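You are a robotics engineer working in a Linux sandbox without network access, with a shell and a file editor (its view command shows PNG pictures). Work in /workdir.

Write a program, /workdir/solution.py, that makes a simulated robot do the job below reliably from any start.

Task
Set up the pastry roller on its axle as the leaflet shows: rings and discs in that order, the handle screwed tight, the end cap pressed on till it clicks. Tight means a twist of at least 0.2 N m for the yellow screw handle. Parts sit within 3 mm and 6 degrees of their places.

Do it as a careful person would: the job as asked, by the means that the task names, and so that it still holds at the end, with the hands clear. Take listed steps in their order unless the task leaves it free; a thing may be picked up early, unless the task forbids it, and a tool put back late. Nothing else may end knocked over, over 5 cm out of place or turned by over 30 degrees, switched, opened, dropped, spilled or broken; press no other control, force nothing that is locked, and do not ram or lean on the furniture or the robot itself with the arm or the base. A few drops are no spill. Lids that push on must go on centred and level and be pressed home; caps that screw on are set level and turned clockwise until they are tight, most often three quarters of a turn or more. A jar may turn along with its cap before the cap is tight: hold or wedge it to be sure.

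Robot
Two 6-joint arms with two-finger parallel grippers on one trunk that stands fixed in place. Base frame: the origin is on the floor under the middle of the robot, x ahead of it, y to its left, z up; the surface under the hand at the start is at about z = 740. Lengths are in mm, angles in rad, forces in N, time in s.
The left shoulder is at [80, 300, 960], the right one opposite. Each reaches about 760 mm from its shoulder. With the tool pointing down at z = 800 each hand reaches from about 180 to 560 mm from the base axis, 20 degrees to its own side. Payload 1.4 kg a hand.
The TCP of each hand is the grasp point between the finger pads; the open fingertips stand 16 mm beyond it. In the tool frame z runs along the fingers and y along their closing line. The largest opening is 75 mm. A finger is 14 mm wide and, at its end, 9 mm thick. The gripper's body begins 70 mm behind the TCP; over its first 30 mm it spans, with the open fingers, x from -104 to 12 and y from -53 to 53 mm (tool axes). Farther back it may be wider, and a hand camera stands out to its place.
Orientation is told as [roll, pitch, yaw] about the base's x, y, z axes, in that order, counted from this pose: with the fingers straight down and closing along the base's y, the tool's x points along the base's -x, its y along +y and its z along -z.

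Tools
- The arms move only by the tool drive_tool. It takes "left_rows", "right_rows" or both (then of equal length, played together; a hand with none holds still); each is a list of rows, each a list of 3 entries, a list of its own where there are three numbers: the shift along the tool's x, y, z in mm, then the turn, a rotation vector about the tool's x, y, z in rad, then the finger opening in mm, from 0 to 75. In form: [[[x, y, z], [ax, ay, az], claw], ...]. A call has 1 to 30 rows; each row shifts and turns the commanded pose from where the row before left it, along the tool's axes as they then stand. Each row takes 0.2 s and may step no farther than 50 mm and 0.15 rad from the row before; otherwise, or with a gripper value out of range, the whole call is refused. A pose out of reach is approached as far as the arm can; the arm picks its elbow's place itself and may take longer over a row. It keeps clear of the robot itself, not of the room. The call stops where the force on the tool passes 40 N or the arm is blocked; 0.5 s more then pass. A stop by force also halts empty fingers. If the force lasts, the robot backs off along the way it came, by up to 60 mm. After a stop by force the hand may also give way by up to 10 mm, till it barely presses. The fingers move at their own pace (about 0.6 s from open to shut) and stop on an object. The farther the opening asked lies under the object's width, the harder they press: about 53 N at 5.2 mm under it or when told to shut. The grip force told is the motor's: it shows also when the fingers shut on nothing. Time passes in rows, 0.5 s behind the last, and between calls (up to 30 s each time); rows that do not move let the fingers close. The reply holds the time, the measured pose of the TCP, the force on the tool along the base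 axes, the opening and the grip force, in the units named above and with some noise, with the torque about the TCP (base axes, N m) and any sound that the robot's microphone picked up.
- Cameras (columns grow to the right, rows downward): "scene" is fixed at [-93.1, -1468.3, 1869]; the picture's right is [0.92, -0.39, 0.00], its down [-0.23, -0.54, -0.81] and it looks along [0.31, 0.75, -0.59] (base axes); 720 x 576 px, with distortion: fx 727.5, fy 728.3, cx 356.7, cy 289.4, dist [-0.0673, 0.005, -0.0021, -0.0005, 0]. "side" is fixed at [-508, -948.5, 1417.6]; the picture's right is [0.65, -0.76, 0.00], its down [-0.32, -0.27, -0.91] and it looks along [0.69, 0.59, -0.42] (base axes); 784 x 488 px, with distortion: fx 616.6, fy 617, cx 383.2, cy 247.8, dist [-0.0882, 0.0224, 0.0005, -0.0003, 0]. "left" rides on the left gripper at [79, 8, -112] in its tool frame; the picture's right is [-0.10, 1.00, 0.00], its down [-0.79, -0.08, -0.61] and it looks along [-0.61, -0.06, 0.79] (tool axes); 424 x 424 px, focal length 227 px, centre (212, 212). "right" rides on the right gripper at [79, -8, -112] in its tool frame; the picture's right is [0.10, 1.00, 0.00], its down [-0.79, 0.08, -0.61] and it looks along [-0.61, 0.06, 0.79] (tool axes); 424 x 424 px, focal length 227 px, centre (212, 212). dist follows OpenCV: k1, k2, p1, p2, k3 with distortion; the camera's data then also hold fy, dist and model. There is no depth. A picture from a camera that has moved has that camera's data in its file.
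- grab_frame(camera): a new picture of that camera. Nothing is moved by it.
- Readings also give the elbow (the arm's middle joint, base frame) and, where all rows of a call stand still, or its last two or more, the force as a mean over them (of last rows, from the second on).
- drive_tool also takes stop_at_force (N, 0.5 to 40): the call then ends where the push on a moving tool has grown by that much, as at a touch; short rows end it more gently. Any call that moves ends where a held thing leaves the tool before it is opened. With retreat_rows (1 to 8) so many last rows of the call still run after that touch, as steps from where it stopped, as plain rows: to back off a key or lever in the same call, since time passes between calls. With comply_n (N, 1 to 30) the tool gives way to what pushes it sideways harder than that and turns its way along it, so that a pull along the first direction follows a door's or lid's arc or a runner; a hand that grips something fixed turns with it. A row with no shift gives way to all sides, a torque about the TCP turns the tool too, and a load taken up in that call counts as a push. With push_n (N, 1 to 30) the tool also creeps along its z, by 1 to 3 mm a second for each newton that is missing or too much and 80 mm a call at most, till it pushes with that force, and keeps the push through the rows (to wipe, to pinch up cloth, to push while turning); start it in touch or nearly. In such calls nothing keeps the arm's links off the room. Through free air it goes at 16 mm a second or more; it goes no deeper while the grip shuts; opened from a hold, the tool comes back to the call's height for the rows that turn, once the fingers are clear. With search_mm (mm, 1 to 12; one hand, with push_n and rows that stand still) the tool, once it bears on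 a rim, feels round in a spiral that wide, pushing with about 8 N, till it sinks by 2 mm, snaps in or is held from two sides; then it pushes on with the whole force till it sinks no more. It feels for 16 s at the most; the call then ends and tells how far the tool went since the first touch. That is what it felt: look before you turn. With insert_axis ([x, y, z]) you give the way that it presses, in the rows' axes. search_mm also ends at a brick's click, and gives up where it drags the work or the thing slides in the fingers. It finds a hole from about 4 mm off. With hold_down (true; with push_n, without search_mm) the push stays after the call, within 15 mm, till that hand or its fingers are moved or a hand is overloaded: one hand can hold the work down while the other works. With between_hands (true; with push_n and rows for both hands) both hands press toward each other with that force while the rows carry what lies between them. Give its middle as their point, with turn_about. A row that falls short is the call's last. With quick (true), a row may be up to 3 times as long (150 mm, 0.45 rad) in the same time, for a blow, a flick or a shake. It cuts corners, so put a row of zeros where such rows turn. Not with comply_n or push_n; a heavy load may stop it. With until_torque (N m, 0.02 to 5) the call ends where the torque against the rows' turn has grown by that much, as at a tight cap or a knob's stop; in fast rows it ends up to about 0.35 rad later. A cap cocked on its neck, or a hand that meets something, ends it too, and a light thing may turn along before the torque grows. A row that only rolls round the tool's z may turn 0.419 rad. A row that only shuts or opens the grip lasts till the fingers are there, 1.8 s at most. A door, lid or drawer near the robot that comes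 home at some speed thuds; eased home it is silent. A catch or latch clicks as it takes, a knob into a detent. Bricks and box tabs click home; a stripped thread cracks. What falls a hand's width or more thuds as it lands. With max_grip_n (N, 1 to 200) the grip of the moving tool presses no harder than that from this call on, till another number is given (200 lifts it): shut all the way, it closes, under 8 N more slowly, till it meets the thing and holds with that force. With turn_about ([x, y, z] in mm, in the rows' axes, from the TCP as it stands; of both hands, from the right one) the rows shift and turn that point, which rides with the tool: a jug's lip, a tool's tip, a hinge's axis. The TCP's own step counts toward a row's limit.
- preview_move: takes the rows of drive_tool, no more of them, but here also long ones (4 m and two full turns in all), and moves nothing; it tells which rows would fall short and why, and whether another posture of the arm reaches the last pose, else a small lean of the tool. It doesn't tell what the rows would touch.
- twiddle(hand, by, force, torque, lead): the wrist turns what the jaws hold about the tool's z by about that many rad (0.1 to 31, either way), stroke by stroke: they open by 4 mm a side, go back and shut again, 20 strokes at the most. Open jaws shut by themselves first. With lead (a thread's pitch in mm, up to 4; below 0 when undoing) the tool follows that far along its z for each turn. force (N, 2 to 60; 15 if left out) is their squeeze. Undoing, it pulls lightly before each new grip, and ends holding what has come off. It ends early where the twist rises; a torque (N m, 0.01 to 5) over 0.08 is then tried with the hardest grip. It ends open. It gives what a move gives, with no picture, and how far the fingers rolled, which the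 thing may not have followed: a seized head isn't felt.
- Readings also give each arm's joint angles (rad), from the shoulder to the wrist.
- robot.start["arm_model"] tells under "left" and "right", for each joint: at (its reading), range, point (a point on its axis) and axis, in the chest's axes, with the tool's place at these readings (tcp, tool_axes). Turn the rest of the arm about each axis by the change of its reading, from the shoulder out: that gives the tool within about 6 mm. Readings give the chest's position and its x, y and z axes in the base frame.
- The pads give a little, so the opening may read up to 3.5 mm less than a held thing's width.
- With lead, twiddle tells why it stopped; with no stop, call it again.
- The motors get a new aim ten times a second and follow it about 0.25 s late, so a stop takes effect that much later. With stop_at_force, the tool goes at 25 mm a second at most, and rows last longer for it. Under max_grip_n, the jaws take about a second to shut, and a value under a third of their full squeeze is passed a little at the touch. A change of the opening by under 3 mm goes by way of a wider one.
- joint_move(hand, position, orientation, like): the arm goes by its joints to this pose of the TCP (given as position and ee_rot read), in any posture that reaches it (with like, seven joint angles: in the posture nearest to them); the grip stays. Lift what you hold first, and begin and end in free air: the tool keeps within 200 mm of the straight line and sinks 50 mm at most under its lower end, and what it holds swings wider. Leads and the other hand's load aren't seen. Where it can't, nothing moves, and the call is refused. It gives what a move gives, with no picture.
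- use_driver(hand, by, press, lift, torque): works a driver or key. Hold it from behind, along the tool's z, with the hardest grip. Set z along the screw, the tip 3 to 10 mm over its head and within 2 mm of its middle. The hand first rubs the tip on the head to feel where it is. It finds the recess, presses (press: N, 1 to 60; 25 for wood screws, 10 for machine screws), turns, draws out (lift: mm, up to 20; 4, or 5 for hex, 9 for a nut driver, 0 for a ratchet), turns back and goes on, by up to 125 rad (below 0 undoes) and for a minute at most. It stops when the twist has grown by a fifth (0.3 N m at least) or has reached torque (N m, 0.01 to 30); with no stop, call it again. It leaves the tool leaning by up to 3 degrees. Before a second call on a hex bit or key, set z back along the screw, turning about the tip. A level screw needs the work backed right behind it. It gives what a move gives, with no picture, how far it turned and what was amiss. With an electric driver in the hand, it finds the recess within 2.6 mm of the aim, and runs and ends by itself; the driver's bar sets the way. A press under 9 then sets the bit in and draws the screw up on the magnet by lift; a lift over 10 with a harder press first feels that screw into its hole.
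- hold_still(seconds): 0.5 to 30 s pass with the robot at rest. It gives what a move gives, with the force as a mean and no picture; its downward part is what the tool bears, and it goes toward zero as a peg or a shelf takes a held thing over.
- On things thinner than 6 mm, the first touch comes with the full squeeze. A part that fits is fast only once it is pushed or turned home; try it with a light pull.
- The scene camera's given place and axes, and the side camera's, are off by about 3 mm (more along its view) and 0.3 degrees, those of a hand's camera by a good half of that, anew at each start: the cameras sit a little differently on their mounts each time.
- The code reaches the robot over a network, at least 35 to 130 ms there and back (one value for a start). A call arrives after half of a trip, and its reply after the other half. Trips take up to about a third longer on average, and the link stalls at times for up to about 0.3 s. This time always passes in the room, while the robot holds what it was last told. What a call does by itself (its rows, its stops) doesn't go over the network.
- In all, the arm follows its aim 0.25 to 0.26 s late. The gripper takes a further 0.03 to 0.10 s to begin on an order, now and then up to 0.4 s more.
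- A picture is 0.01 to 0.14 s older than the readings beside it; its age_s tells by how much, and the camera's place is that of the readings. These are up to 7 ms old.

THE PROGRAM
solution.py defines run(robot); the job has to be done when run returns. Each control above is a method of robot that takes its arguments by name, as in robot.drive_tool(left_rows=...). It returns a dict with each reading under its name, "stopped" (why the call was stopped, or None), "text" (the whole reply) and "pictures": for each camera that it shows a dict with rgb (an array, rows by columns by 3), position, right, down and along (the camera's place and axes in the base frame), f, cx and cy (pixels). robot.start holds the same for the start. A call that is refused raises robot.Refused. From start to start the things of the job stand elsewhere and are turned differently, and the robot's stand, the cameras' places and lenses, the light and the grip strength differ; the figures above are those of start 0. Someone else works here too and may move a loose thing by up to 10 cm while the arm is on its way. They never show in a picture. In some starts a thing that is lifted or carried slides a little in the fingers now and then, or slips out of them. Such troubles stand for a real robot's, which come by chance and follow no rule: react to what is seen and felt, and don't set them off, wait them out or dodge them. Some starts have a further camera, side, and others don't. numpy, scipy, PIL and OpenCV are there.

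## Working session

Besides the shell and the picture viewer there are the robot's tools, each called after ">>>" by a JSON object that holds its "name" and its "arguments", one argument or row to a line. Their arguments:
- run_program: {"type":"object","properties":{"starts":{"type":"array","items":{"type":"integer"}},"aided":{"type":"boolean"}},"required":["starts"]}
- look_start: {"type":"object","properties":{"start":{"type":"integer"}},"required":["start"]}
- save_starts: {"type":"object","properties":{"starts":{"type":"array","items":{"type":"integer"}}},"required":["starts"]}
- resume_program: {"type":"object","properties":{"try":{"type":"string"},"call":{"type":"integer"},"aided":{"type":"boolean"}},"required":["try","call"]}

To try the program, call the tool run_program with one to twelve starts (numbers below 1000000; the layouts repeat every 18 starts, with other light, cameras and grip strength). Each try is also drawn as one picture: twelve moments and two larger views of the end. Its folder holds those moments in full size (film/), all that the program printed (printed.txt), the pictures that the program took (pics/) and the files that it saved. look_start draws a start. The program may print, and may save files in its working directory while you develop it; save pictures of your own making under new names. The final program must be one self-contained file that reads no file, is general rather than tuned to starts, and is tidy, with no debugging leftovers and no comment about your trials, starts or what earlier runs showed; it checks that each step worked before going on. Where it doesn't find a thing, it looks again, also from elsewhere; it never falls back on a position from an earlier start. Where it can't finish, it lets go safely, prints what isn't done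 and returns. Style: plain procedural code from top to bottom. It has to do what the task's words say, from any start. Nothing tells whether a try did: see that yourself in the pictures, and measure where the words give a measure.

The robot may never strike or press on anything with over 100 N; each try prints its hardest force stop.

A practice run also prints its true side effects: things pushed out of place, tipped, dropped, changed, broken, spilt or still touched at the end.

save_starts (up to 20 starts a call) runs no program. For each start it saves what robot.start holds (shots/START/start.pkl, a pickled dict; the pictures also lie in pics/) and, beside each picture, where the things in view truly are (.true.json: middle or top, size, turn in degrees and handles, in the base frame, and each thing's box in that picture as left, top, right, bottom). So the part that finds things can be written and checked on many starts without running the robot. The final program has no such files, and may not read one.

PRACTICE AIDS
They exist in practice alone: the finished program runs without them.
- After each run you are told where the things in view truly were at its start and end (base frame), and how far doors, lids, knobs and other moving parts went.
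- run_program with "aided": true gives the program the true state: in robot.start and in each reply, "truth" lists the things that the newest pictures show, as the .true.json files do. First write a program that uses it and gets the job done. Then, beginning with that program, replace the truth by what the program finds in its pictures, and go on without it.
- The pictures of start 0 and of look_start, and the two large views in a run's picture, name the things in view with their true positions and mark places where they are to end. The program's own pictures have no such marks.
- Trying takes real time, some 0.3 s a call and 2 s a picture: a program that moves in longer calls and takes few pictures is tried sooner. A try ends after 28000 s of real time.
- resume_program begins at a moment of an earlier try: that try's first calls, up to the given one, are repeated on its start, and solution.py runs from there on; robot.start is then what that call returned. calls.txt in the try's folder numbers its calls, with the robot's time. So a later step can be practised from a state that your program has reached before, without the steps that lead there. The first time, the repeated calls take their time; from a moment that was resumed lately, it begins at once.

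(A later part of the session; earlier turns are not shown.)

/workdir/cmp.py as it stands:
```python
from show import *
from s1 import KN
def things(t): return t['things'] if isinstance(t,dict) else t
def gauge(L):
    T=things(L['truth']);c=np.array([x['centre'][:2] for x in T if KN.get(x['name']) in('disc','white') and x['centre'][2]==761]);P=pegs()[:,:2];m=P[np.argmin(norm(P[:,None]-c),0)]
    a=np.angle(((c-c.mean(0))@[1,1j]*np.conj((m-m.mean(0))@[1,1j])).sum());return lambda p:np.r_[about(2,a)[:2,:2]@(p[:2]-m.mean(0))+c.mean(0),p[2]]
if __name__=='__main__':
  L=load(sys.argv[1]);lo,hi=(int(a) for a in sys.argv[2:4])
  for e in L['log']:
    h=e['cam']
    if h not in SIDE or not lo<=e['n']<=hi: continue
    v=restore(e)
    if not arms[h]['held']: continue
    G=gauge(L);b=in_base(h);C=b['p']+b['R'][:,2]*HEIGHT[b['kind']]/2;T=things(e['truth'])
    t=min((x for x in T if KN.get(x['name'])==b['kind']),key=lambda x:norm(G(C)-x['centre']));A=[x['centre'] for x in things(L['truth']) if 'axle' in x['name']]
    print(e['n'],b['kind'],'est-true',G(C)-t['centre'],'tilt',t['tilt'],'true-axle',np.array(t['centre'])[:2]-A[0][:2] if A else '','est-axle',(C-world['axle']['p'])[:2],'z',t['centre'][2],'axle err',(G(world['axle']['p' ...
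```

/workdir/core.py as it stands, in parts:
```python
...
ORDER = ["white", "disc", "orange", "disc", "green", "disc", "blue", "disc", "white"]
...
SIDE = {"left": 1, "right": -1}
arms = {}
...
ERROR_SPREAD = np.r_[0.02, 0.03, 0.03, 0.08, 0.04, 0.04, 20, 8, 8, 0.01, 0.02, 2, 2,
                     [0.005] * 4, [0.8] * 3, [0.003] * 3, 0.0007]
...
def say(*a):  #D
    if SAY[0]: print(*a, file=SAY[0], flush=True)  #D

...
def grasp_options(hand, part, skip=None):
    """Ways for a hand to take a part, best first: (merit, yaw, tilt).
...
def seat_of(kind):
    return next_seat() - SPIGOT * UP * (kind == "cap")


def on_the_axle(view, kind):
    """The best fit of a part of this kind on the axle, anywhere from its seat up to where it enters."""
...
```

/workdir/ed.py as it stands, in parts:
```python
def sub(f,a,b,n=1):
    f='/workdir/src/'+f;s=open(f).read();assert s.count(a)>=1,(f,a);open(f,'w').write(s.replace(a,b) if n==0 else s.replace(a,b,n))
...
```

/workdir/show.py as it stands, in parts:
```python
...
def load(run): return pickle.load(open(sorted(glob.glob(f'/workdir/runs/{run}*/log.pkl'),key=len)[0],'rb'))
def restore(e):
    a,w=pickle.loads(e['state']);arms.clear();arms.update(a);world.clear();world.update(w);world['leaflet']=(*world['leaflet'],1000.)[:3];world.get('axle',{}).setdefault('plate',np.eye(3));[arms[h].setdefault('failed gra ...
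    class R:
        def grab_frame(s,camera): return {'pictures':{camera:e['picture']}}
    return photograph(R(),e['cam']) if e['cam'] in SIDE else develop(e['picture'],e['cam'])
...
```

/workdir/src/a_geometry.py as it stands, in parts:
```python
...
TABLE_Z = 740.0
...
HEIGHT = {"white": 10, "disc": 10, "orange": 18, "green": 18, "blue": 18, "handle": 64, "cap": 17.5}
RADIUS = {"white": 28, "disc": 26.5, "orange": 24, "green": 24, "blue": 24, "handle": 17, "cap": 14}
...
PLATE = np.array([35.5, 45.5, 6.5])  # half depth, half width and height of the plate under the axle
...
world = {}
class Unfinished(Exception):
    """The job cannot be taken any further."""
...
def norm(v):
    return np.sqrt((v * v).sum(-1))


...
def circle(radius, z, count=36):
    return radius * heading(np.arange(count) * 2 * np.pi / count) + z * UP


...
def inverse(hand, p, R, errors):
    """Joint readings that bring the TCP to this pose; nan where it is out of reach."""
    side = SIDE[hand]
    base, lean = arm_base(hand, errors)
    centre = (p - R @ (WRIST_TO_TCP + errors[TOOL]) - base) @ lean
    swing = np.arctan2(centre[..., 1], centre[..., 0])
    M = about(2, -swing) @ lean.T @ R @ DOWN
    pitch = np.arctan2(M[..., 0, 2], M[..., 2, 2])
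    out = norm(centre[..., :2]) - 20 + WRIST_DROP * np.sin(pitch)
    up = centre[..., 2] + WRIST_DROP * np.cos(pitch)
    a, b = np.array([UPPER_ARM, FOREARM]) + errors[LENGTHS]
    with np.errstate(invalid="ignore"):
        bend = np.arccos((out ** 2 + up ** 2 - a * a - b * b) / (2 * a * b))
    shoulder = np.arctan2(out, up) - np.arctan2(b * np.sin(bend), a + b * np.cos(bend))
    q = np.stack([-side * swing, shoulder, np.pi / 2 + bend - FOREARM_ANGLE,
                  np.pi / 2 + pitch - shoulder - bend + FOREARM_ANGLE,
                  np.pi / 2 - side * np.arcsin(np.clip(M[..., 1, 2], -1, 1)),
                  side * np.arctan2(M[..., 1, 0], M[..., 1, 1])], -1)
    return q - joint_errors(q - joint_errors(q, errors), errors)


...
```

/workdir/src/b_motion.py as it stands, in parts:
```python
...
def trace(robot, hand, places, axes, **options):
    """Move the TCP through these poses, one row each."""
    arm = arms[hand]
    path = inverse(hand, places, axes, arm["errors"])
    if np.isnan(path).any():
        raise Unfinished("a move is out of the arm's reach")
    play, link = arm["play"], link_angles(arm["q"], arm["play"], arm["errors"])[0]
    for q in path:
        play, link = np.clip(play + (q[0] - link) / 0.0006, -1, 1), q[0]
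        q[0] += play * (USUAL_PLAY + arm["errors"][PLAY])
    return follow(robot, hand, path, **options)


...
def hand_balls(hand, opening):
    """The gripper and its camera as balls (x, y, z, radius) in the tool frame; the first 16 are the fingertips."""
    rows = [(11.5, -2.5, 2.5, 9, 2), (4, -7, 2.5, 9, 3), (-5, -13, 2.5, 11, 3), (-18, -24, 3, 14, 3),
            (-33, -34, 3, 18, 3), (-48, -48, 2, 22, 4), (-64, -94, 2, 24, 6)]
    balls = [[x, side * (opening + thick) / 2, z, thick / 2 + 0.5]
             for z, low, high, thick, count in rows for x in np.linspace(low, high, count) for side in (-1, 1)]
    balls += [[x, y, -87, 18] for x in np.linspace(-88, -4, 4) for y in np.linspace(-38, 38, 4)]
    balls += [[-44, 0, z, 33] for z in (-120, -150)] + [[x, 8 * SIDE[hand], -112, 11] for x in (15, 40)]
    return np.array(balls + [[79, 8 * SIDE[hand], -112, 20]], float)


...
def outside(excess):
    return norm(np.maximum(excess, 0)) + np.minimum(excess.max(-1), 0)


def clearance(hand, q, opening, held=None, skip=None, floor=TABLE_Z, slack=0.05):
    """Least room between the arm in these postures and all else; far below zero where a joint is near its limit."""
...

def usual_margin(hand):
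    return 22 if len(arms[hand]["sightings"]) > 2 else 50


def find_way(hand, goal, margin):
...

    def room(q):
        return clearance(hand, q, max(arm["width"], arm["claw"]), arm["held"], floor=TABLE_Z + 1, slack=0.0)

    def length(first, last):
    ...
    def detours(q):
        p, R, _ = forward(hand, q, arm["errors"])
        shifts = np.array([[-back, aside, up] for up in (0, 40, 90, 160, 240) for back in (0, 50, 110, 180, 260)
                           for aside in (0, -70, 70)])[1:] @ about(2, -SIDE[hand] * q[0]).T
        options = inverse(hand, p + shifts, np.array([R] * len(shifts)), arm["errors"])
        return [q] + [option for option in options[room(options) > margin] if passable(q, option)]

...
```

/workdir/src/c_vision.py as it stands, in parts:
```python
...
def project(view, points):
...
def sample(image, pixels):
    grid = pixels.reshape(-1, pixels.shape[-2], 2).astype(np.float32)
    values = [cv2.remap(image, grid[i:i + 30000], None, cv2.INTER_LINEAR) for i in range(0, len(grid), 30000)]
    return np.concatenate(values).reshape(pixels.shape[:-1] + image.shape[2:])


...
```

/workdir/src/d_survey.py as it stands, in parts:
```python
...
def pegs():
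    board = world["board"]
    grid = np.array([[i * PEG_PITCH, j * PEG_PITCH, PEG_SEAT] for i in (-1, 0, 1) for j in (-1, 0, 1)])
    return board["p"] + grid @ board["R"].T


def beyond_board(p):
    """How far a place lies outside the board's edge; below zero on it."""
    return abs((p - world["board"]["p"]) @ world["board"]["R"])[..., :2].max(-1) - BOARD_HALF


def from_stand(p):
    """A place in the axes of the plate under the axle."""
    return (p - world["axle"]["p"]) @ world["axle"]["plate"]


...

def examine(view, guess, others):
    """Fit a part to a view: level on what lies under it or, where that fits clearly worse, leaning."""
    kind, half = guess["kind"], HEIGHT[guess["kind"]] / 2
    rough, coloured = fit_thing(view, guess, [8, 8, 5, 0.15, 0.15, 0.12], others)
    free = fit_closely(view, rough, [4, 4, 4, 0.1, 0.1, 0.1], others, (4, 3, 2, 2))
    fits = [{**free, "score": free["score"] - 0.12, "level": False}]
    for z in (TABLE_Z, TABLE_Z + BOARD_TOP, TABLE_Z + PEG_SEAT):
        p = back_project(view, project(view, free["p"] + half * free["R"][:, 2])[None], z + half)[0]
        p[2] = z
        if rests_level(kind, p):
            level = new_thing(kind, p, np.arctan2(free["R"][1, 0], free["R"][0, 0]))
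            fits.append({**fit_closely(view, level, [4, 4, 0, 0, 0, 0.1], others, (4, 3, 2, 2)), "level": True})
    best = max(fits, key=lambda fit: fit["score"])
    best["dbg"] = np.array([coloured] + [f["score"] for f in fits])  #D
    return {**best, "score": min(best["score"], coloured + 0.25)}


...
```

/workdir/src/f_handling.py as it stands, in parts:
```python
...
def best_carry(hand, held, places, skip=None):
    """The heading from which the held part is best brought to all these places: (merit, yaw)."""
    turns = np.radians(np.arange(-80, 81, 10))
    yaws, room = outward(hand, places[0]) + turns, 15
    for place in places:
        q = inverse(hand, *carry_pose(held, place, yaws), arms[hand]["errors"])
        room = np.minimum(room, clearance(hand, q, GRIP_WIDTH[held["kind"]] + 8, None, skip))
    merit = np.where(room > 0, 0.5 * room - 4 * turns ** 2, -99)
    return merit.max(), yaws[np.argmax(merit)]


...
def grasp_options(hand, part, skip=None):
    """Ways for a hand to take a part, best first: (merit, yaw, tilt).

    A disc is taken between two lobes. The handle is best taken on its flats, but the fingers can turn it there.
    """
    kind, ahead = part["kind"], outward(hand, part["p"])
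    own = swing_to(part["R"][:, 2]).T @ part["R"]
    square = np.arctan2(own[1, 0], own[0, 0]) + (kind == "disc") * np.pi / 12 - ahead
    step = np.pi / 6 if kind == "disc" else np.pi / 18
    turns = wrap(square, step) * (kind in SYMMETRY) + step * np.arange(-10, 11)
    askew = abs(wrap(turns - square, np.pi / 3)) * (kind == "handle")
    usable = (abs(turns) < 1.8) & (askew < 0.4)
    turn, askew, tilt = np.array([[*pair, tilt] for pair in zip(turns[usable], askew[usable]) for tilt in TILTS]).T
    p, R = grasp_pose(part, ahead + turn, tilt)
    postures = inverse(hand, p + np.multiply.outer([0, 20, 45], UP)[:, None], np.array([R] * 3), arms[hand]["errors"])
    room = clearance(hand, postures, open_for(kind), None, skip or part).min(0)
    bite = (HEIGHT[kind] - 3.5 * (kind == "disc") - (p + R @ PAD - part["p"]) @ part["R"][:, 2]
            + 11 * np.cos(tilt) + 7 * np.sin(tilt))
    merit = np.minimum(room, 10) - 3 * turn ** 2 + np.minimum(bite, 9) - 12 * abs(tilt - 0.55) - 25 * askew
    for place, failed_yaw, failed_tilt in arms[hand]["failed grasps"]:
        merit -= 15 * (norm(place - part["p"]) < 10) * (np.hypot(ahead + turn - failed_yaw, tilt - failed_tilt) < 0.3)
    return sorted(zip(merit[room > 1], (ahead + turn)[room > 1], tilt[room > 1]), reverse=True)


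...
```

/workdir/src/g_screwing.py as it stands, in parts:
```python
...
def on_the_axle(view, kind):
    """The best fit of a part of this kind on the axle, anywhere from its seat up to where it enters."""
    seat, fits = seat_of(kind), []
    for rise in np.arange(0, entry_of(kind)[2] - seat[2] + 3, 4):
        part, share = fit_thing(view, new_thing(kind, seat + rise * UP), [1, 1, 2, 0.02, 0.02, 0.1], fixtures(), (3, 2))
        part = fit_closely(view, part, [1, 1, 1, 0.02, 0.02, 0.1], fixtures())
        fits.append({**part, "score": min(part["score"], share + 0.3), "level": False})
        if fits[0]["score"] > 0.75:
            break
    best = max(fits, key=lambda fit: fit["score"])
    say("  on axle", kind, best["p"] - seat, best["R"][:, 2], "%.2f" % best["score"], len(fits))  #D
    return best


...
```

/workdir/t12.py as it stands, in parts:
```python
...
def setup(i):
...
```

View /workdir/v/a.png

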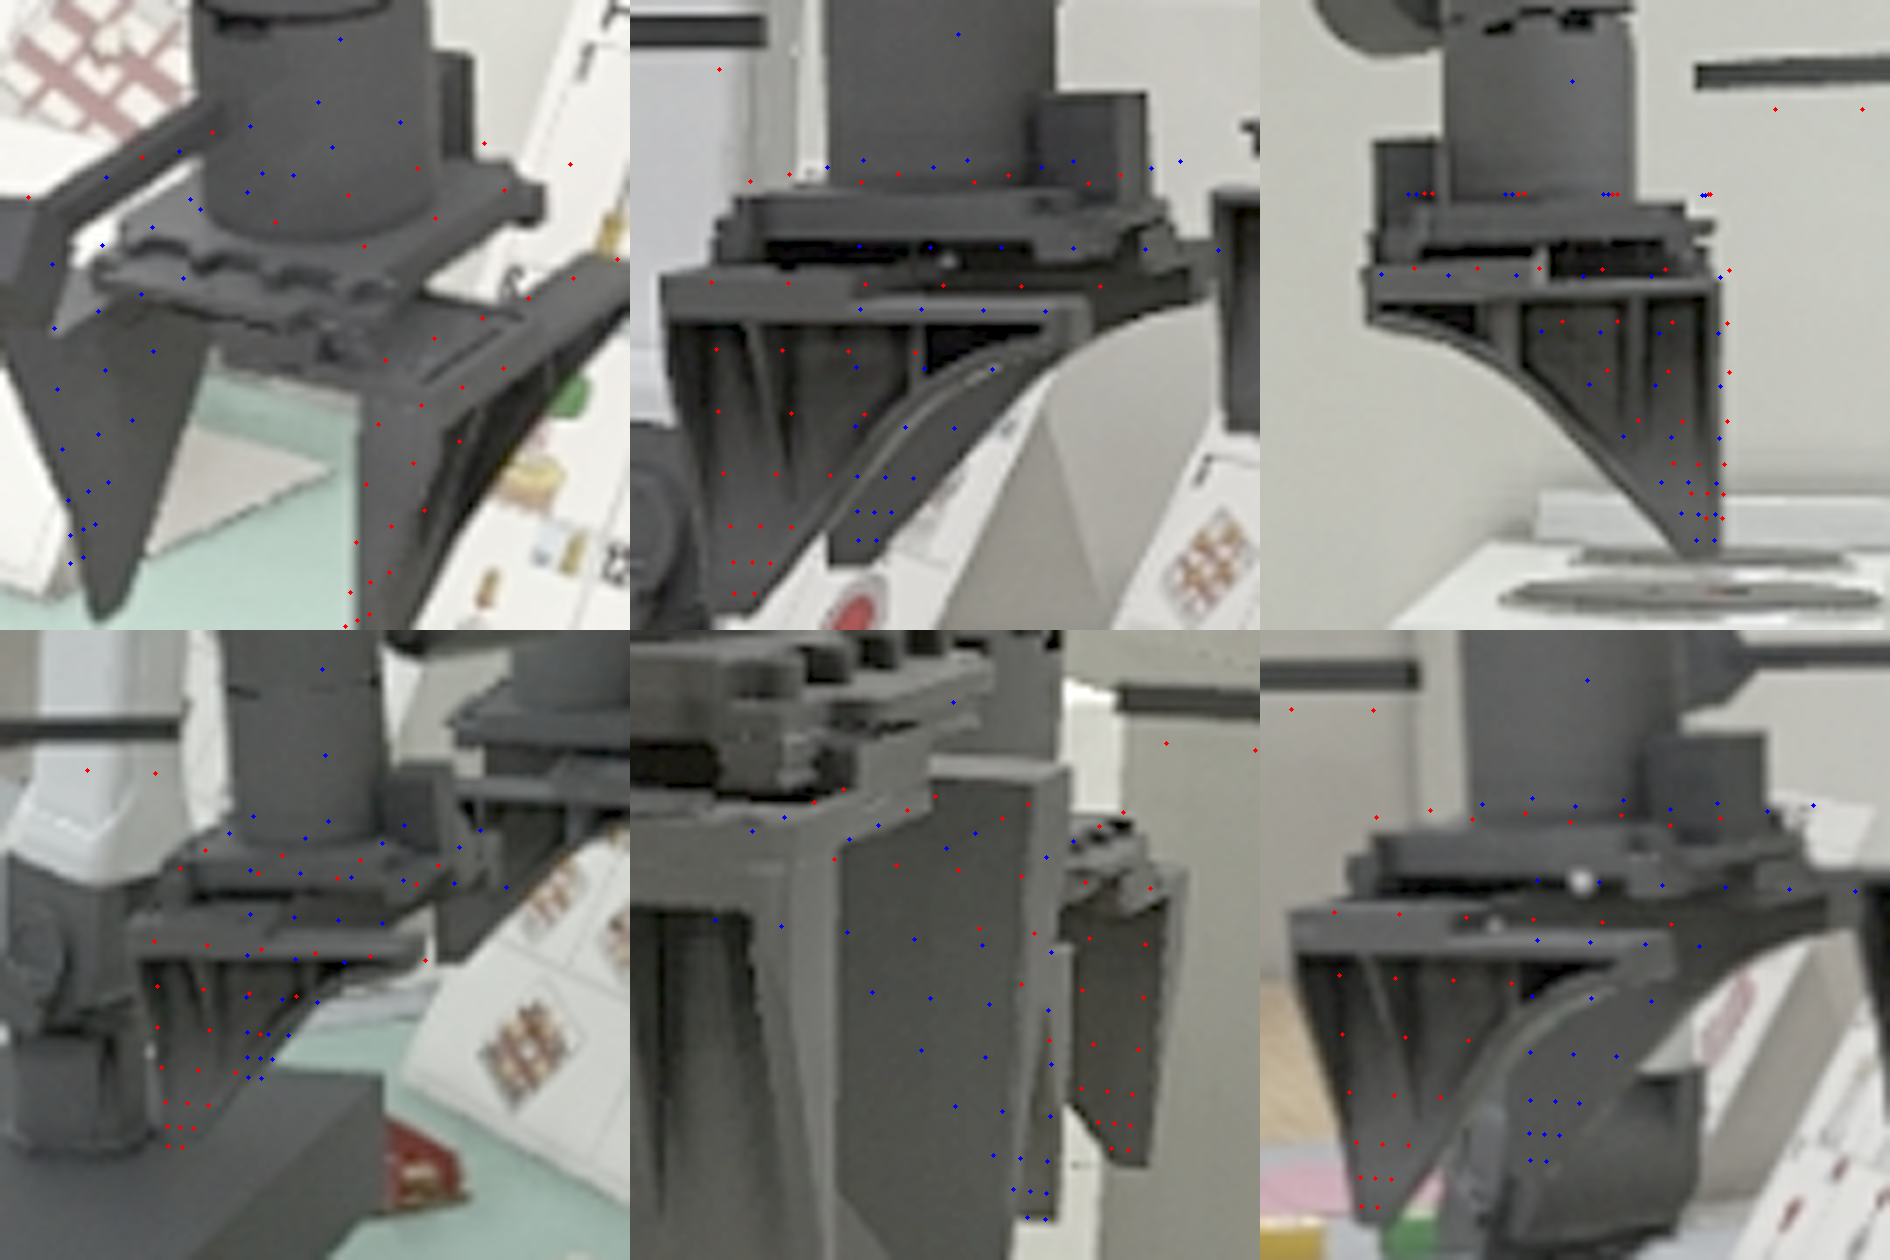

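```bash
cd /workdir && cp -r src src_022 && cat > e1.py <<'E'
from ed import *
sub('a_geometry.py','''    """Joint readings that bring the TCP to this pose; nan where it is out of reach."""''','''    """Joint readings that bring the TCP to this pose; the arm is straight where that is out of reach."""''')
sub('a_geometry.py','''    with np.errstate(invalid="ignore"):
        bend = np.arccos((out ** 2 + up ** 2 - a * a - b * b) / (2 * a * b))
''','''    bend = np.arccos(np.clip((out ** 2 + up ** 2 - a * a - b * b) / (2 * a * b), -1, 0.999))
''')
sub('b_motion.py','''    if np.isnan(path).any():
        raise Unfinished("a move is out of the arm's reach")
''','')
sub('b_motion.py','''    rows = [(11.5, -2.5, 2.5, 9, 2), (4, -7, 2.5, 9, 3), (-5, -13, 2.5, 11, 3), (-18, -24, 3, 14, 3),
            (-33, -34, 3, 18, 3), (-48, -48, 2, 22, 4), (-64, -94, 2, 24, 6)]''','''    rows = [(11.5, -2.5, 2.5, 9, 2), (4, -10, 2.5, 9, 3), (-5, -21, 2.5, 11, 3), (-18, -40, 3, 14, 4),
            (-33, -63, 3, 18, 5), (-48, -88, 2, 22, 6), (-64, -94, 2, 24, 6)]''')
sub('b_motion.py','''    def room(q):
        return clearance(hand, q, max(arm["width"], arm["claw"]), arm["held"], floor=TABLE_Z + 1, slack=0.0)
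''','''    def room(q, slack=-1.0):
        return clearance(hand, q, max(arm["width"], arm["claw"]), arm["held"], floor=TABLE_Z + 1, slack=slack)
''')
sub('b_motion.py','options[room(options) > margin]','options[room(options, 0.0) > margin]')
sub('b_motion.py','''def usual_margin(hand):''','''def overstretch(q):
    """A penalty for postures in which the arm is so straight that it sags."""
    return 30 * np.maximum(0.9 - q[..., 2], 0)


def usual_margin(hand):''')
sub('f_handling.py','''    merit = np.where(room > 0, 0.5 * room - 4 * turns ** 2, -99)''','''    merit = np.where(room > 0, 0.5 * room - 4 * turns ** 2 - overstretch(q) / 2, -99)''')
sub('f_handling.py','''12 * abs(tilt - 0.55) - 25 * askew
''','''12 * abs(tilt - 0.55) - 25 * askew
    merit -= overstretch(postures[0])
''')
sub('g_screwing.py','''        fits.append({**part, "score": min(''','''        if kind == "white":  # its colour has no outline against a pale wall, so its face is judged
            share = sample(view["masks"]["grey"], project(view, part["p"] + circle(17, HEIGHT[kind]))).mean() - 0.2
        fits.append({**part, "score": min(''')
sub('d_survey.py','''def examine(view''','''def can_lean(part):
    """Whether a part leans no more than it can, and has a peg, an edge or another part to lean on."""
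    p = part["p"]
    gaps = [abs(beyond_board(p)), norm((pegs() - p)[:, :2]).min() - 12]
    gaps += [outside(abs(from_stand(p)[:2]) - PLATE[:2])] if "axle" in world else []
    gaps += [gap - RADIUS[other["kind"]] for other in world["parts"] if (gap := norm((other["p"] - p)[:2])) > 12]
    return part["R"][2, 2] > 0.78 and min(gaps) < RADIUS[part["kind"]] + 4


def examine(view''')
sub('d_survey.py','''free["score"] - 0.12, "level": False}]''','''free["score"] - (0.12 if can_lean(free) else 0.45), "level": False}]''')
E
python3 e1.py && python3 build.py && grep -n "on axle white" runs/02[012]*/say.txt | awk '{print}' | cut -c1-140 | awk '$0 ~ / 0\.[0-6][0-9] /' ; cat t36.py t43.py
```

```text
runs/020_start37/say.txt:170:  on axle white [ 0.09 -0.74  1.06] [-0.01 -0.    1.  ] 0.87 1
runs/020_start37/say.txt:526:  on axle white [-1.29 -0.04  1.43] [-0.    0.01  1.  ] 0.80 1
runs/020_start44/say.txt:196:  on axle white [-0.3   0.45  0.93] [-0.01 -0.01  1.  ] 0.87 1
runs/021_start60/say.txt:156:  on axle white [-0.34  0.51  0.26] [0. 0. 1.] 0.87 1
runs/021_start60/say.txt:369:  on axle white [-1.09 -0.25 -0.2 ] [-0.    0.01  1.  ] 0.92 1
runs/021_start64/say.txt:156:  on axle white [0.58 0.53 0.5 ] [-0.01  0.    1.  ] 0.87 1
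runs/021_start64/say.txt:362:  on axle white [-0.67  0.26  0.25] [-0.01  0.01  1.  ] 0.69 7
runs/021_start65/say.txt:155:  on axle white [ 0.14 -0.76 -0.25] [-0.01 -0.    1.  ] 0.87 1
runs/021_start65/say.txt:460:  on axle white [-0.7   0.93  0.61] [ 0.   -0.01  1.  ] 0.67 7
runs/021_start66/say.txt:156:  on axle white [ 0.08 -0.34  1.21] [-0.  0.  1.] 0.81 1
runs/021_start68/say.txt:161:  on axle white [ 0.33 -0.52  0.24] [-0.01 -0.    1.  ] 0.87 1
runs/021_start69/say.txt:147:  on axle white [0.03 0.23 0.97] [-0.   -0.01  1.  ] 0.87 1
runs/021_start69/say.txt:469:  on axle white [-0.33 -0.3   0.84] [-0.01 -0.02  1.  ] 0.37 7
runs/021_start69/say.txt:474:  on axle white [ 0.28  0.2  -0.3 ] [-0.   -0.01  1.  ] 0.98 1
runs/021_start70/say.txt:144:  on axle white [0.51 0.58 1.61] [-0. -0.  1.] 0.85 1
runs/021_start70/say.txt:365:  on axle white [-0.67  0.4   0.57] [-0.  0.  1.] 0.68 7
runs/022_start73/say.txt:170:  on axle white [-0.4   0.17  0.95] [-0.01 -0.01  1.  ] 0.89 1
runs/022_start73/say.txt:496:  on axle white [-0.86 -0.4   3.35] [-0.01  0.    1.  ] 0.69 7
runs/022_start73/say.txt:500:  on axle white [-1.19 -0.17  0.07] [-0.01  0.01  1.  ] 0.83 1
runs/022_start75/say.txt:507:  on axle white [-0.88  0.32  1.3 ] [-0.   -0.01  1.  ] 0.57 7
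runs/022_start76/say.txt:147:  on axle white [-0.36  0.49  1.03] [-0.  0.  1.] 0.89 1
runs/022_start76/say.txt:464:  on axle white [-1.05  0.01  1.17] [-0.01  0.01  1.  ] 0.40 7
runs/022_start76/say.txt:468:  on axle white [-0.76 -0.31  0.73] [-0.01  0.01  1.  ] 0.35 7
runs/022_start76/say.txt:473:  on axle white [-0.32  1.12  1.17] [-0.01  0.    1.  ] 0.34 7
runs/022_start77/say.txt:195:  on axle white [-0.34  0.49  0.7 ] [-0.02 -0.01  1.  ] 0.87 1
runs/022_start78/say.txt:150:  on axle white [-0.42  0.54  0.89] [-0.01  0.    1.  ] 0.90 1
runs/022_start78/say.txt:350:  on axle white [-0.74 -0.19  0.31] [-0.    0.01  1.  ] 0.93 1
runs/022_start79/say.txt:190:  on axle white [-0.18  0.56  0.28] [-0.02 -0.    1.  ] 0.88 1
runs/022_start79/say.txt:422:  on axle white [-0.34  0.16  1.07] [-0.01 -0.01  1.  ] 0.77 1
runs/022_start81/say.txt:365:  on axle white [-0.25  0.36  0.33] [-0.01  0.    1.  ] 0.65 7
runs/022_start84/say.txt:154:  on axle white [-0.37  0.03  1.13] [-0.01 -0.    1.  ] 0.81 1
runs/022_start87/say.txt:164:  on axle white [-0.73  0.56  0.86] [-0.01  0.01  1.  ] 0.81 1
runs/022_start89/say.txt:157:  on axle white [-0.44  0.34 -0.66] [-0.01 -0.    1.  ] 0.88 1
runs/022_start89/say.txt:526:  on axle white [0.12 0.18 1.  ] [ 0.   -0.01  1.  ] 0.72 7
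# planning stress test: loose parts permuted, arm errors drawn
from t12 import *
import core
def simulate(i,shift,seed):
    setup(i);g=np.random.default_rng(seed)
    for h in SIDE:
        e=np.zeros(len(ERROR_SPREAD));e[:6]=g.normal(0,1,6)*ERROR_SPREAD[:6]*.6;e[6:9]=g.normal(0,5,3);arms[h]['errors']=e
    loose=[p for p in world['parts'] if p['kind'] not in('white','disc')];P=[p['p'].copy() for p in loose]
    for k,p in enumerate(loose): p['p']=np.r_[P[(k+shift)%5][:2],740];p['R']=about(2,g.uniform(0,6))
    for p in loose:
        if beyond_board(p['p'])<RADIUS[p['kind']]-3: p['p'][2]=748
    world['wanted']=ORDER+['handle','cap'];o=[]
    for k in ORDER+['handle','cap']:
        for step in range(4):
            C=[(w,p) for p in world['parts'] if will_be_shut_in(p) and (w:=plan_relay(p))]
            if not C: break
            w,p=C[0];o.append('*rescue-%s-%s-at%d'%(p['kind'],w[0][0],len(world['stack'])));p['p']=w[3];p['R']=np.eye(3);world['at work']=w[0];arms[w[0]]['sightings']=[1]*9
        for step in range(6):
            C=[(plan(p),p) for p in world['parts'] if p['kind']==k];C.sort(key=lambda c:(c[0] is None,c[0] is not None and c[0][3] is not None));pl,p=C[0]
            if pl is None:
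                d=plan_drag(p) if k!='handle' else None
                if d is None: o.append('FAIL-%s%s'%(k,np.round(p['p'][:2])));break
                o.append('drag'+d[0][0].upper());p['p']=p['p']+d[2];world['at work']=d[0];arms[d[0]]['sightings']=[1]*9;continue
            h=pl[0];world['at work']=h;arms[h]['sightings']=[1]*9
            s=''
            if k=='handle' and pl[3] is None: _,a,b=widest_stroke(h,in_tool(p,*grasp_pose(p,*pl[1:3])));s='/%d'%round(np.degrees(a-b))
            o.append(k[0]+h[0].upper()+'%d'%round(np.degrees(pl[2]))+('' if pl[3] is None else '*')+s)
            if pl[3] is None: break
            p['p']=pl[3];p['R']=np.eye(3)
        else: o.append('FAIL-loop')
        world['parts']=[x for x in world['parts'] if x is not p];world['stack'].append(new_thing(k,next_seat()));world['wanted'].remove(k)
    return o
if __name__=='__main__':
  for sh in map(int,sys.argv[1].split(',')):
    for i in range(18):
        o=simulate(i,sh,i+100*sh+int(sys.argv[2]));print(sh,i,*[x for x in o if 'FAIL' in x or 'drag' in x or '*' in x or '/' in x],flush=True)
from core import *
import pickle,sys,time
for n in sys.argv[2:]:
    a,w=pickle.load(open(f'runs/{sys.argv[1]}/a_{n}.pkl','rb'));arms.clear();arms.update(a);world.clear();world.update(w)
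    for h in SIDE: arms[h].setdefault('failed grasps',[])
    t=time.time()
    for p in world['parts']:
        if p['kind'] in('white','disc'): continue
        f=lambda:sum(len(grasp_options(h,p)) for h in SIDE)
        print(n,p['kind'],p['p'],f(),at_its_turn(p['kind'],f),will_be_shut_in(p) and plan_relay(p))
    print(time.time()-t)
```

```bash
cd /workdir && cat > t54.py <<'E'
from cmp import *
import re
pos=[];neg=[]
for f in sorted(glob.glob('runs/02[12]*/say.txt')):
    run=f.split('/')[1];L=load(run);E={e['n']:e for e in L['log']};n=0;discs=0
    for l in open(f):
        m=re.match(r' \[(\d+)\] picture',l)
        if m: n=int(m.group(1))
        if l.startswith('  on axle white'):
            v=restore(E[n]);g=on_the_axle(v,'white');pos.append((run[-2:],n,round(float(g['score']),2),round(g['p'][2]-seat_of('white')[2],1)))
        if l.startswith('  on axle disc'):
            v=restore(E[n])
            if len(world['stack'])==7:
                g=on_the_axle(v,'disc');world['stack'].append({**g,'p':seat_of('disc')})
                g=on_the_axle(v,'white');neg.append((run[-2:],n,round(float(g['score']),2),round(g['p'][2]-seat_of('white')[2],1)))
print(*[ '%s:%d %.2f %.1f |'%p for p in pos]);print();print(*['%s:%d %.2f %.1f |'%p for p in neg])
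E
python3 t54.py
```

```text
54:56 0.97 0.7 | 54:238 0.98 0.6 | 57:55 0.96 -0.2 | 57:349 0.92 1.2 | 60:52 0.97 0.3 | 60:235 0.92 -0.2 | 64:50 0.94 0.5 | 64:228 0.89 0.2 | 65:48 0.98 -0.3 | 65:270 0.89 0.6 | 66:55 0.88 1.2 | 66:511 0.96 0.5 | 67:50 0.94 0.1 | 67:255 0.93 0.2 | 68:54 0.97 0.2 | 68:271 0.98 -0.0 | 69:49 0.99 1.0 | 69:286 0.69 0.8 | 69:288 0.97 -0.7 | 70:52 0.93 1.6 | 70:240 0.99 0.6 | 73:50 0.97 0.9 | 73:288 0.91 3.4 | 73:290 0.98 0.1 | 74:59 0.97 1.1 | 74:245 0.96 2.5 | 75:50 0.99 1.1 | 75:315 0.81 1.3 | 76:47 0.95 1.0 | 76:274 0.84 1.2 | 76:276 0.96 0.7 | 76:278 0.93 0.6 | 77:76 0.98 0.7 | 77:268 0.89 1.3 | 78:48 0.99 0.9 | 78:216 0.97 0.3 | 79:84 0.97 0.3 | 79:283 0.96 1.1 | 81:49 0.98 0.1 | 81:243 0.91 0.3 | 84:56 0.91 1.1 | 84:277 0.86 1.2 | 87:48 0.88 0.9 | 87:292 0.90 1.1 | 89:49 1.00 -0.7 | 89:321 0.87 1.0 |

54:218 0.22 7.3 | 57:283 0.28 7.1 | 60:215 0.27 12.4 | 64:207 0.26 -2.7 | 65:249 0.19 3.1 | 66:484 0.43 -0.2 | 67:227 0.20 12.0 | 68:245 0.33 4.0 | 69:259 0.38 11.2 | 70:215 0.28 -2.2 | 73:268 0.29 7.5 | 74:224 0.18 6.3 | 75:289 0.18 11.0 | 76:246 0.33 -2.0 | 77:247 0.22 11.6 | 78:195 0.32 2.1 | 79:263 0.19 7.5 | 81:222 0.12 24.9 | 84:256 0.30 11.0 | 87:269 0.37 11.0 | 89:292 0.33 10.9 |
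```

```bash
cd /workdir && time timeout 560 python3 t36.py 0,1,2 7
```

```text
0 0 *rescue-blue-r-at0 hR30/120
0 1 hR55/120
0 2 dragR hR60/120
0 3 hR55/120
0 4 hR30/120
0 5 dragL hR50/120
0 6 hR30/120
0 7 *rescue-green-r-at0 dragL hL60/60
0 8 hR55/120
0 9 *rescue-green-r-at0 hR30/120
0 10 hR30/120
0 11 hR40/120
0 12 hL50/120
0 13 hR50/120
0 14 dL-10* hR40/120
0 15 dR0* hL45/120
0 16 hR30/120
0 17 dragR dR-10* hR35/120
1 0 hR30/120
1 1 hL60/120
1 2 hR45/120 FAIL-cap[716. -43.]
1 3 *rescue-blue-r-at0 hR40/120
1 4 hR25/120
1 5 hL55/60
1 6 hR35/120
1 7 *rescue-orange-r-at0 bL30* hR55/120 dragL
1 8 hL60/120
1 9 hR30/120
1 10 hR30/120
1 11 hR55/120
1 12 dL-10* hL45/120
1 13 hR40/120
1 14 dL-20* hR45/120
1 15 *rescue-cap-r-at0 dL-20* hR35/120
1 16 hR30/120
1 17 oL-10* FAIL-disc[202. 142.] hL45/120
real	9m20.016s
user	8m48.811s
sys	0m27.604s
```

```bash
cd /workdir && cat t12.py | head -30; cat > t55.py <<'E'
from t36 import *
import core
new=core.hand_balls
def old(hand, opening):
    rows = [(11.5, -2.5, 2.5, 9, 2), (4, -7, 2.5, 9, 3), (-5, -13, 2.5, 11, 3), (-18, -24, 3, 14, 3),
            (-33, -34, 3, 18, 3), (-48, -48, 2, 22, 4), (-64, -94, 2, 24, 6)]
    balls = [[x, side * (opening + thick) / 2, z, thick / 2 + 0.5]
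             for z, low, high, thick, count in rows for x in np.linspace(low, high, count) for side in (-1, 1)]
    balls += [[x, y, -87, 18] for x in np.linspace(-88, -4, 4) for y in np.linspace(-38, 38, 4)]
    balls += [[-44, 0, z, 33] for z in (-120, -150)] + [[x, 8 * SIDE[hand], -112, 11] for x in (15, 40)]
    return np.array(balls + [[79, 8 * SIDE[hand], -112, 20]], float)
for i in (12,14,15,17):
  for seed in range(6):
    setup(i);g=np.random.default_rng(seed if seed else 124)
    for h in SIDE:
        e=np.zeros(len(ERROR_SPREAD));e[:6]=g.normal(0,1,6)*ERROR_SPREAD[:6]*.6;e[6:9]=g.normal(0,5,3);arms[h]['errors']=e
    world['wanted']=ORDER+['handle','cap']
    d=min((p for p in world['parts'] if p['kind']=='disc'),key=lambda p:p['p'][0]);o=[]
    world['parts']=[p for p in world['parts'] if p is d or p['kind'] in('handle','cap','white')]
    for f in (old,new):
        core.hand_balls=f
        for h in SIDE:
            G=grasp_options(h,d);o.append((len(G),np.round(G[0],2) if G else ''))
    print(i,d['p'],o)
E
python3 t55.py
```

```text
from core import *
from s1 import tr,KN
import pickle,time,sys,json
AX={5:(509,-102),7:(545,-137),12:(474,4),14:(474,-66),15:(438,-31),16:(388,-482),17:(438,-31)}
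def setup(i):
    s=pickle.load(open(f'shots/{i}/start.pkl','rb'));T=tr(i);world.clear();world.update(parts=[],stack=[]);world['at work']='right';world['bare']=np.ones(TABLE_GRID.shape[:2],bool);world['from clutter']=np.full(TABLE_GRID.shape[:2],999.)
    for h in SIDE: meet_arm(s,h);y=.8*SIDE[h];arms[h]['q']=inverse(h,np.array([60,300*SIDE[h],1070])+220*heading(np.float64(y)),attitude(y,.35),AS_READ)
    arms['right']['sightings']=[1]*9
    world['board']=new_thing('board',[*T[3]['centre'][:2],740],np.radians(T[3]['yaw']))
    A=[x['centre'][:2] for f in('scene','side','right') for x in (json.load(open(f'shots/{i}/pics/000_{f}.true.json'))['things'] if f in s['pictures'] else []) if 'axle' in x['name']]
    a=A[0] if A else AX[i];world['axle']=new_thing('axle',[*a,740]);hd=heading(np.float64(0 if i in(0,4,6,9,10,16) else np.pi/4));world['axle']['plate']=about(2,np.arctan2(hd[1],hd[0]));world['leaflet']=(world['axle']['p']+298*hd,hd,1000.)
    for x in T[:11]:
        k=KN[x['name']];world['parts'].append({**new_thing(k,np.array(x['centre'])-UP*HEIGHT[k]/2,np.radians(x['yaw'])),'level':True})
if __name__=='__main__':
  for i in map(int,sys.argv[1:]) if sys.argv[1:] else range(18):
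    setup(i);t=time.time();o=[]
    for k in ORDER+['handle','cap']:
        C=[(plan(p),p) for p in world['parts'] if p['kind']==k];C.sort(key=lambda c:(c[0] is None,c[0] is not None and c[0][3] is not None));pl,p=C[0]
        if pl is None:
            d=plan_drag(p);print(k,d and (d[0],d[1][:,2],d[1][2,1],d[2]))
        o.append(k[0].upper()+'!!%s'%p['p'][:2] if pl is None else k[0]+pl[0][0].upper()+'%d'%round(np.degrees(pl[2]))+('' if pl[3] is None else '*'))
        world['parts']=[x for x in world['parts'] if x is not p];world['stack'].append(new_thing(k,next_seat()))
    print(i,*o,'%.0fs'%(time.time()-t),flush=True)
12 [232. 188. 756.] [(5, array([ 9.3, -0. , -0.2])), (2, array([0.7, 2.6, 0.9])), (5, array([ 9.3, -0. , -0.2])), (1, array([-10.5,  -0.5,  -0.3]))]
12 [232. 188. 756.] [(6, array([ 9.3, -0. , -0.2])), (5, array([4.3, 2.6, 0.8])), (6, array([ 9.3, -0. , -0.2])), (2, array([-7. , -0.5, -0.2]))]
12 [232. 188. 756.] [(2, array([ 9.3, -0. , -0.2])), (6, array([5.2, 2.6, 0.7])), (2, array([ 9.3, -0. , -0.2])), (4, array([3.3, 2.6, 0.9]))]
12 [232. 188. 756.] [(9, array([ 6.8, -0. , -0.3])), (20, array([15.4,  1.6,  0.5])), (9, array([ 3.5, -0. , -0.2])), (17, array([15.4,  1.6,  0.5]))]
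12 [232. 188. 756.] [(34, array([15.7, -1.6,  0.5])), (4, array([3.1, 2.6, 0.8])), (32, array([15.7, -1.6,  0.5])), (2, array([-9.2, -0.5, -0.2]))]
12 [232. 188. 756.] [(4, array([ 6.8, -0. , -0.3])), (7, array([6.1, 2.1, 0.9])), (4, array([ 2.2, -0. , -0.3])), (4, array([1.4, 2.6, 0.8]))]
14 [233. 101. 756.] [(6, array([ 7.2, -0.1, -0.2])), (4, array([ 3.3, -0.1, -0.3])), (6, array([ 7.2, -0.1, -0.2])), (3, array([-0.6,  0.5, -0.2]))]
14 [233. 101. 756.] [(6, array([ 8.4, -0.1, -0.2])), (7, array([ 5.9, -0.1, -0.2])), (6, array([ 8.4, -0.1, -0.2])), (5, array([ 5.9, -0.1, -0.2]))]
14 [233. 101. 756.] [(2, array([ 8.4, -0.1, -0.2])), (12, array([ 5.9, -0.1, -0.2])), (2, array([ 8.4, -0.1, -0.2])), (10, array([ 5.9, -0.1, -0.2]))]
14 [233. 101. 756.] [(8, array([ 5.8, -0.1, -0.3])), (27, array([10.5,  1.5,  0.5])), (8, array([ 2.9, -1.1, -0.2])), (24, array([10.5,  1.5,  0.5]))]
14 [233. 101. 756.] [(28, array([16.5, -1.6,  0.6])), (7, array([4.3, 2.6, 0.8])), (26, array([16.5, -1.6,  0.6])), (5, array([ 3.5, -0.1, -0.2]))]
14 [233. 101. 756.] [(3, array([ 5.8, -0.1, -0.3])), (8, array([ 5.9, -0.1, -0.2])), (3, array([ 1.1, -0.1, -0.3])), (6, array([ 5.9, -0.1, -0.2]))]
15 [205. 178. 756.] [(0, ''), (0, ''), (0, ''), (0, '')]
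15 [205. 178. 756.] [(2, array([ 2.6,  0. , -0.2])), (0, ''), (2, array([ 2.6,  0. , -0.2])), (0, '')]
15 [205. 178. 756.] [(0, ''), (1, array([-2.,  0.,  0.])), (0, ''), (1, array([-2.,  0.,  0.]))]
15 [205. 178. 756.] [(2, array([ 6.2,  0. , -0.3])), (4, array([4.5, 2.6, 0.8])), (2, array([ 3. ,  0. , -0.2])), (2, array([-7. , -0.5, -0.2]))]
15 [205. 178. 756.] [(9, array([ 8.8,  0. , -0.2])), (0, ''), (9, array([ 8.8,  0. , -0.2])), (0, '')]
15 [205. 178. 756.] [(1, array([ 1.2,  0. , -0.3])), (0, ''), (1, array([ 1.2,  0. , -0.3])), (0, '')]
17 [202. 142. 756.] [(0, ''), (0, ''), (0, ''), (0, '')]
17 [202. 142. 756.] [(2, array([-0.6,  0. , -0.2])), (2, array([ 0.2,  0. , -0.2])), (2, array([-0.6,  0. , -0.2])), (2, array([ 0.2,  0. , -0.2]))]
17 [202. 142. 756.] [(0, ''), (3, array([ 2.5,  0. , -0.2])), (0, ''), (3, array([ 2.5,  0. , -0.2]))]
17 [202. 142. 756.] [(2, array([ 5.6,  0. , -0.3])), (5, array([3.3, 2.6, 0.9])), (2, array([ 1.2,  0. , -0.2])), (4, array([ 2.2,  0. , -0.2]))]
17 [202. 142. 756.] [(7, array([ 8.1,  0. , -0.2])), (0, ''), (7, array([ 8.1,  0. , -0.2])), (0, '')]
17 [202. 142. 756.] [(1, array([ 0.4,  0. , -0.3])), (1, array([ 5.7,  0. , -0.2])), (1, array([ 0.4,  0. , -0.3])), (1, array([ 5.7,  0. , -0.2]))]
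```

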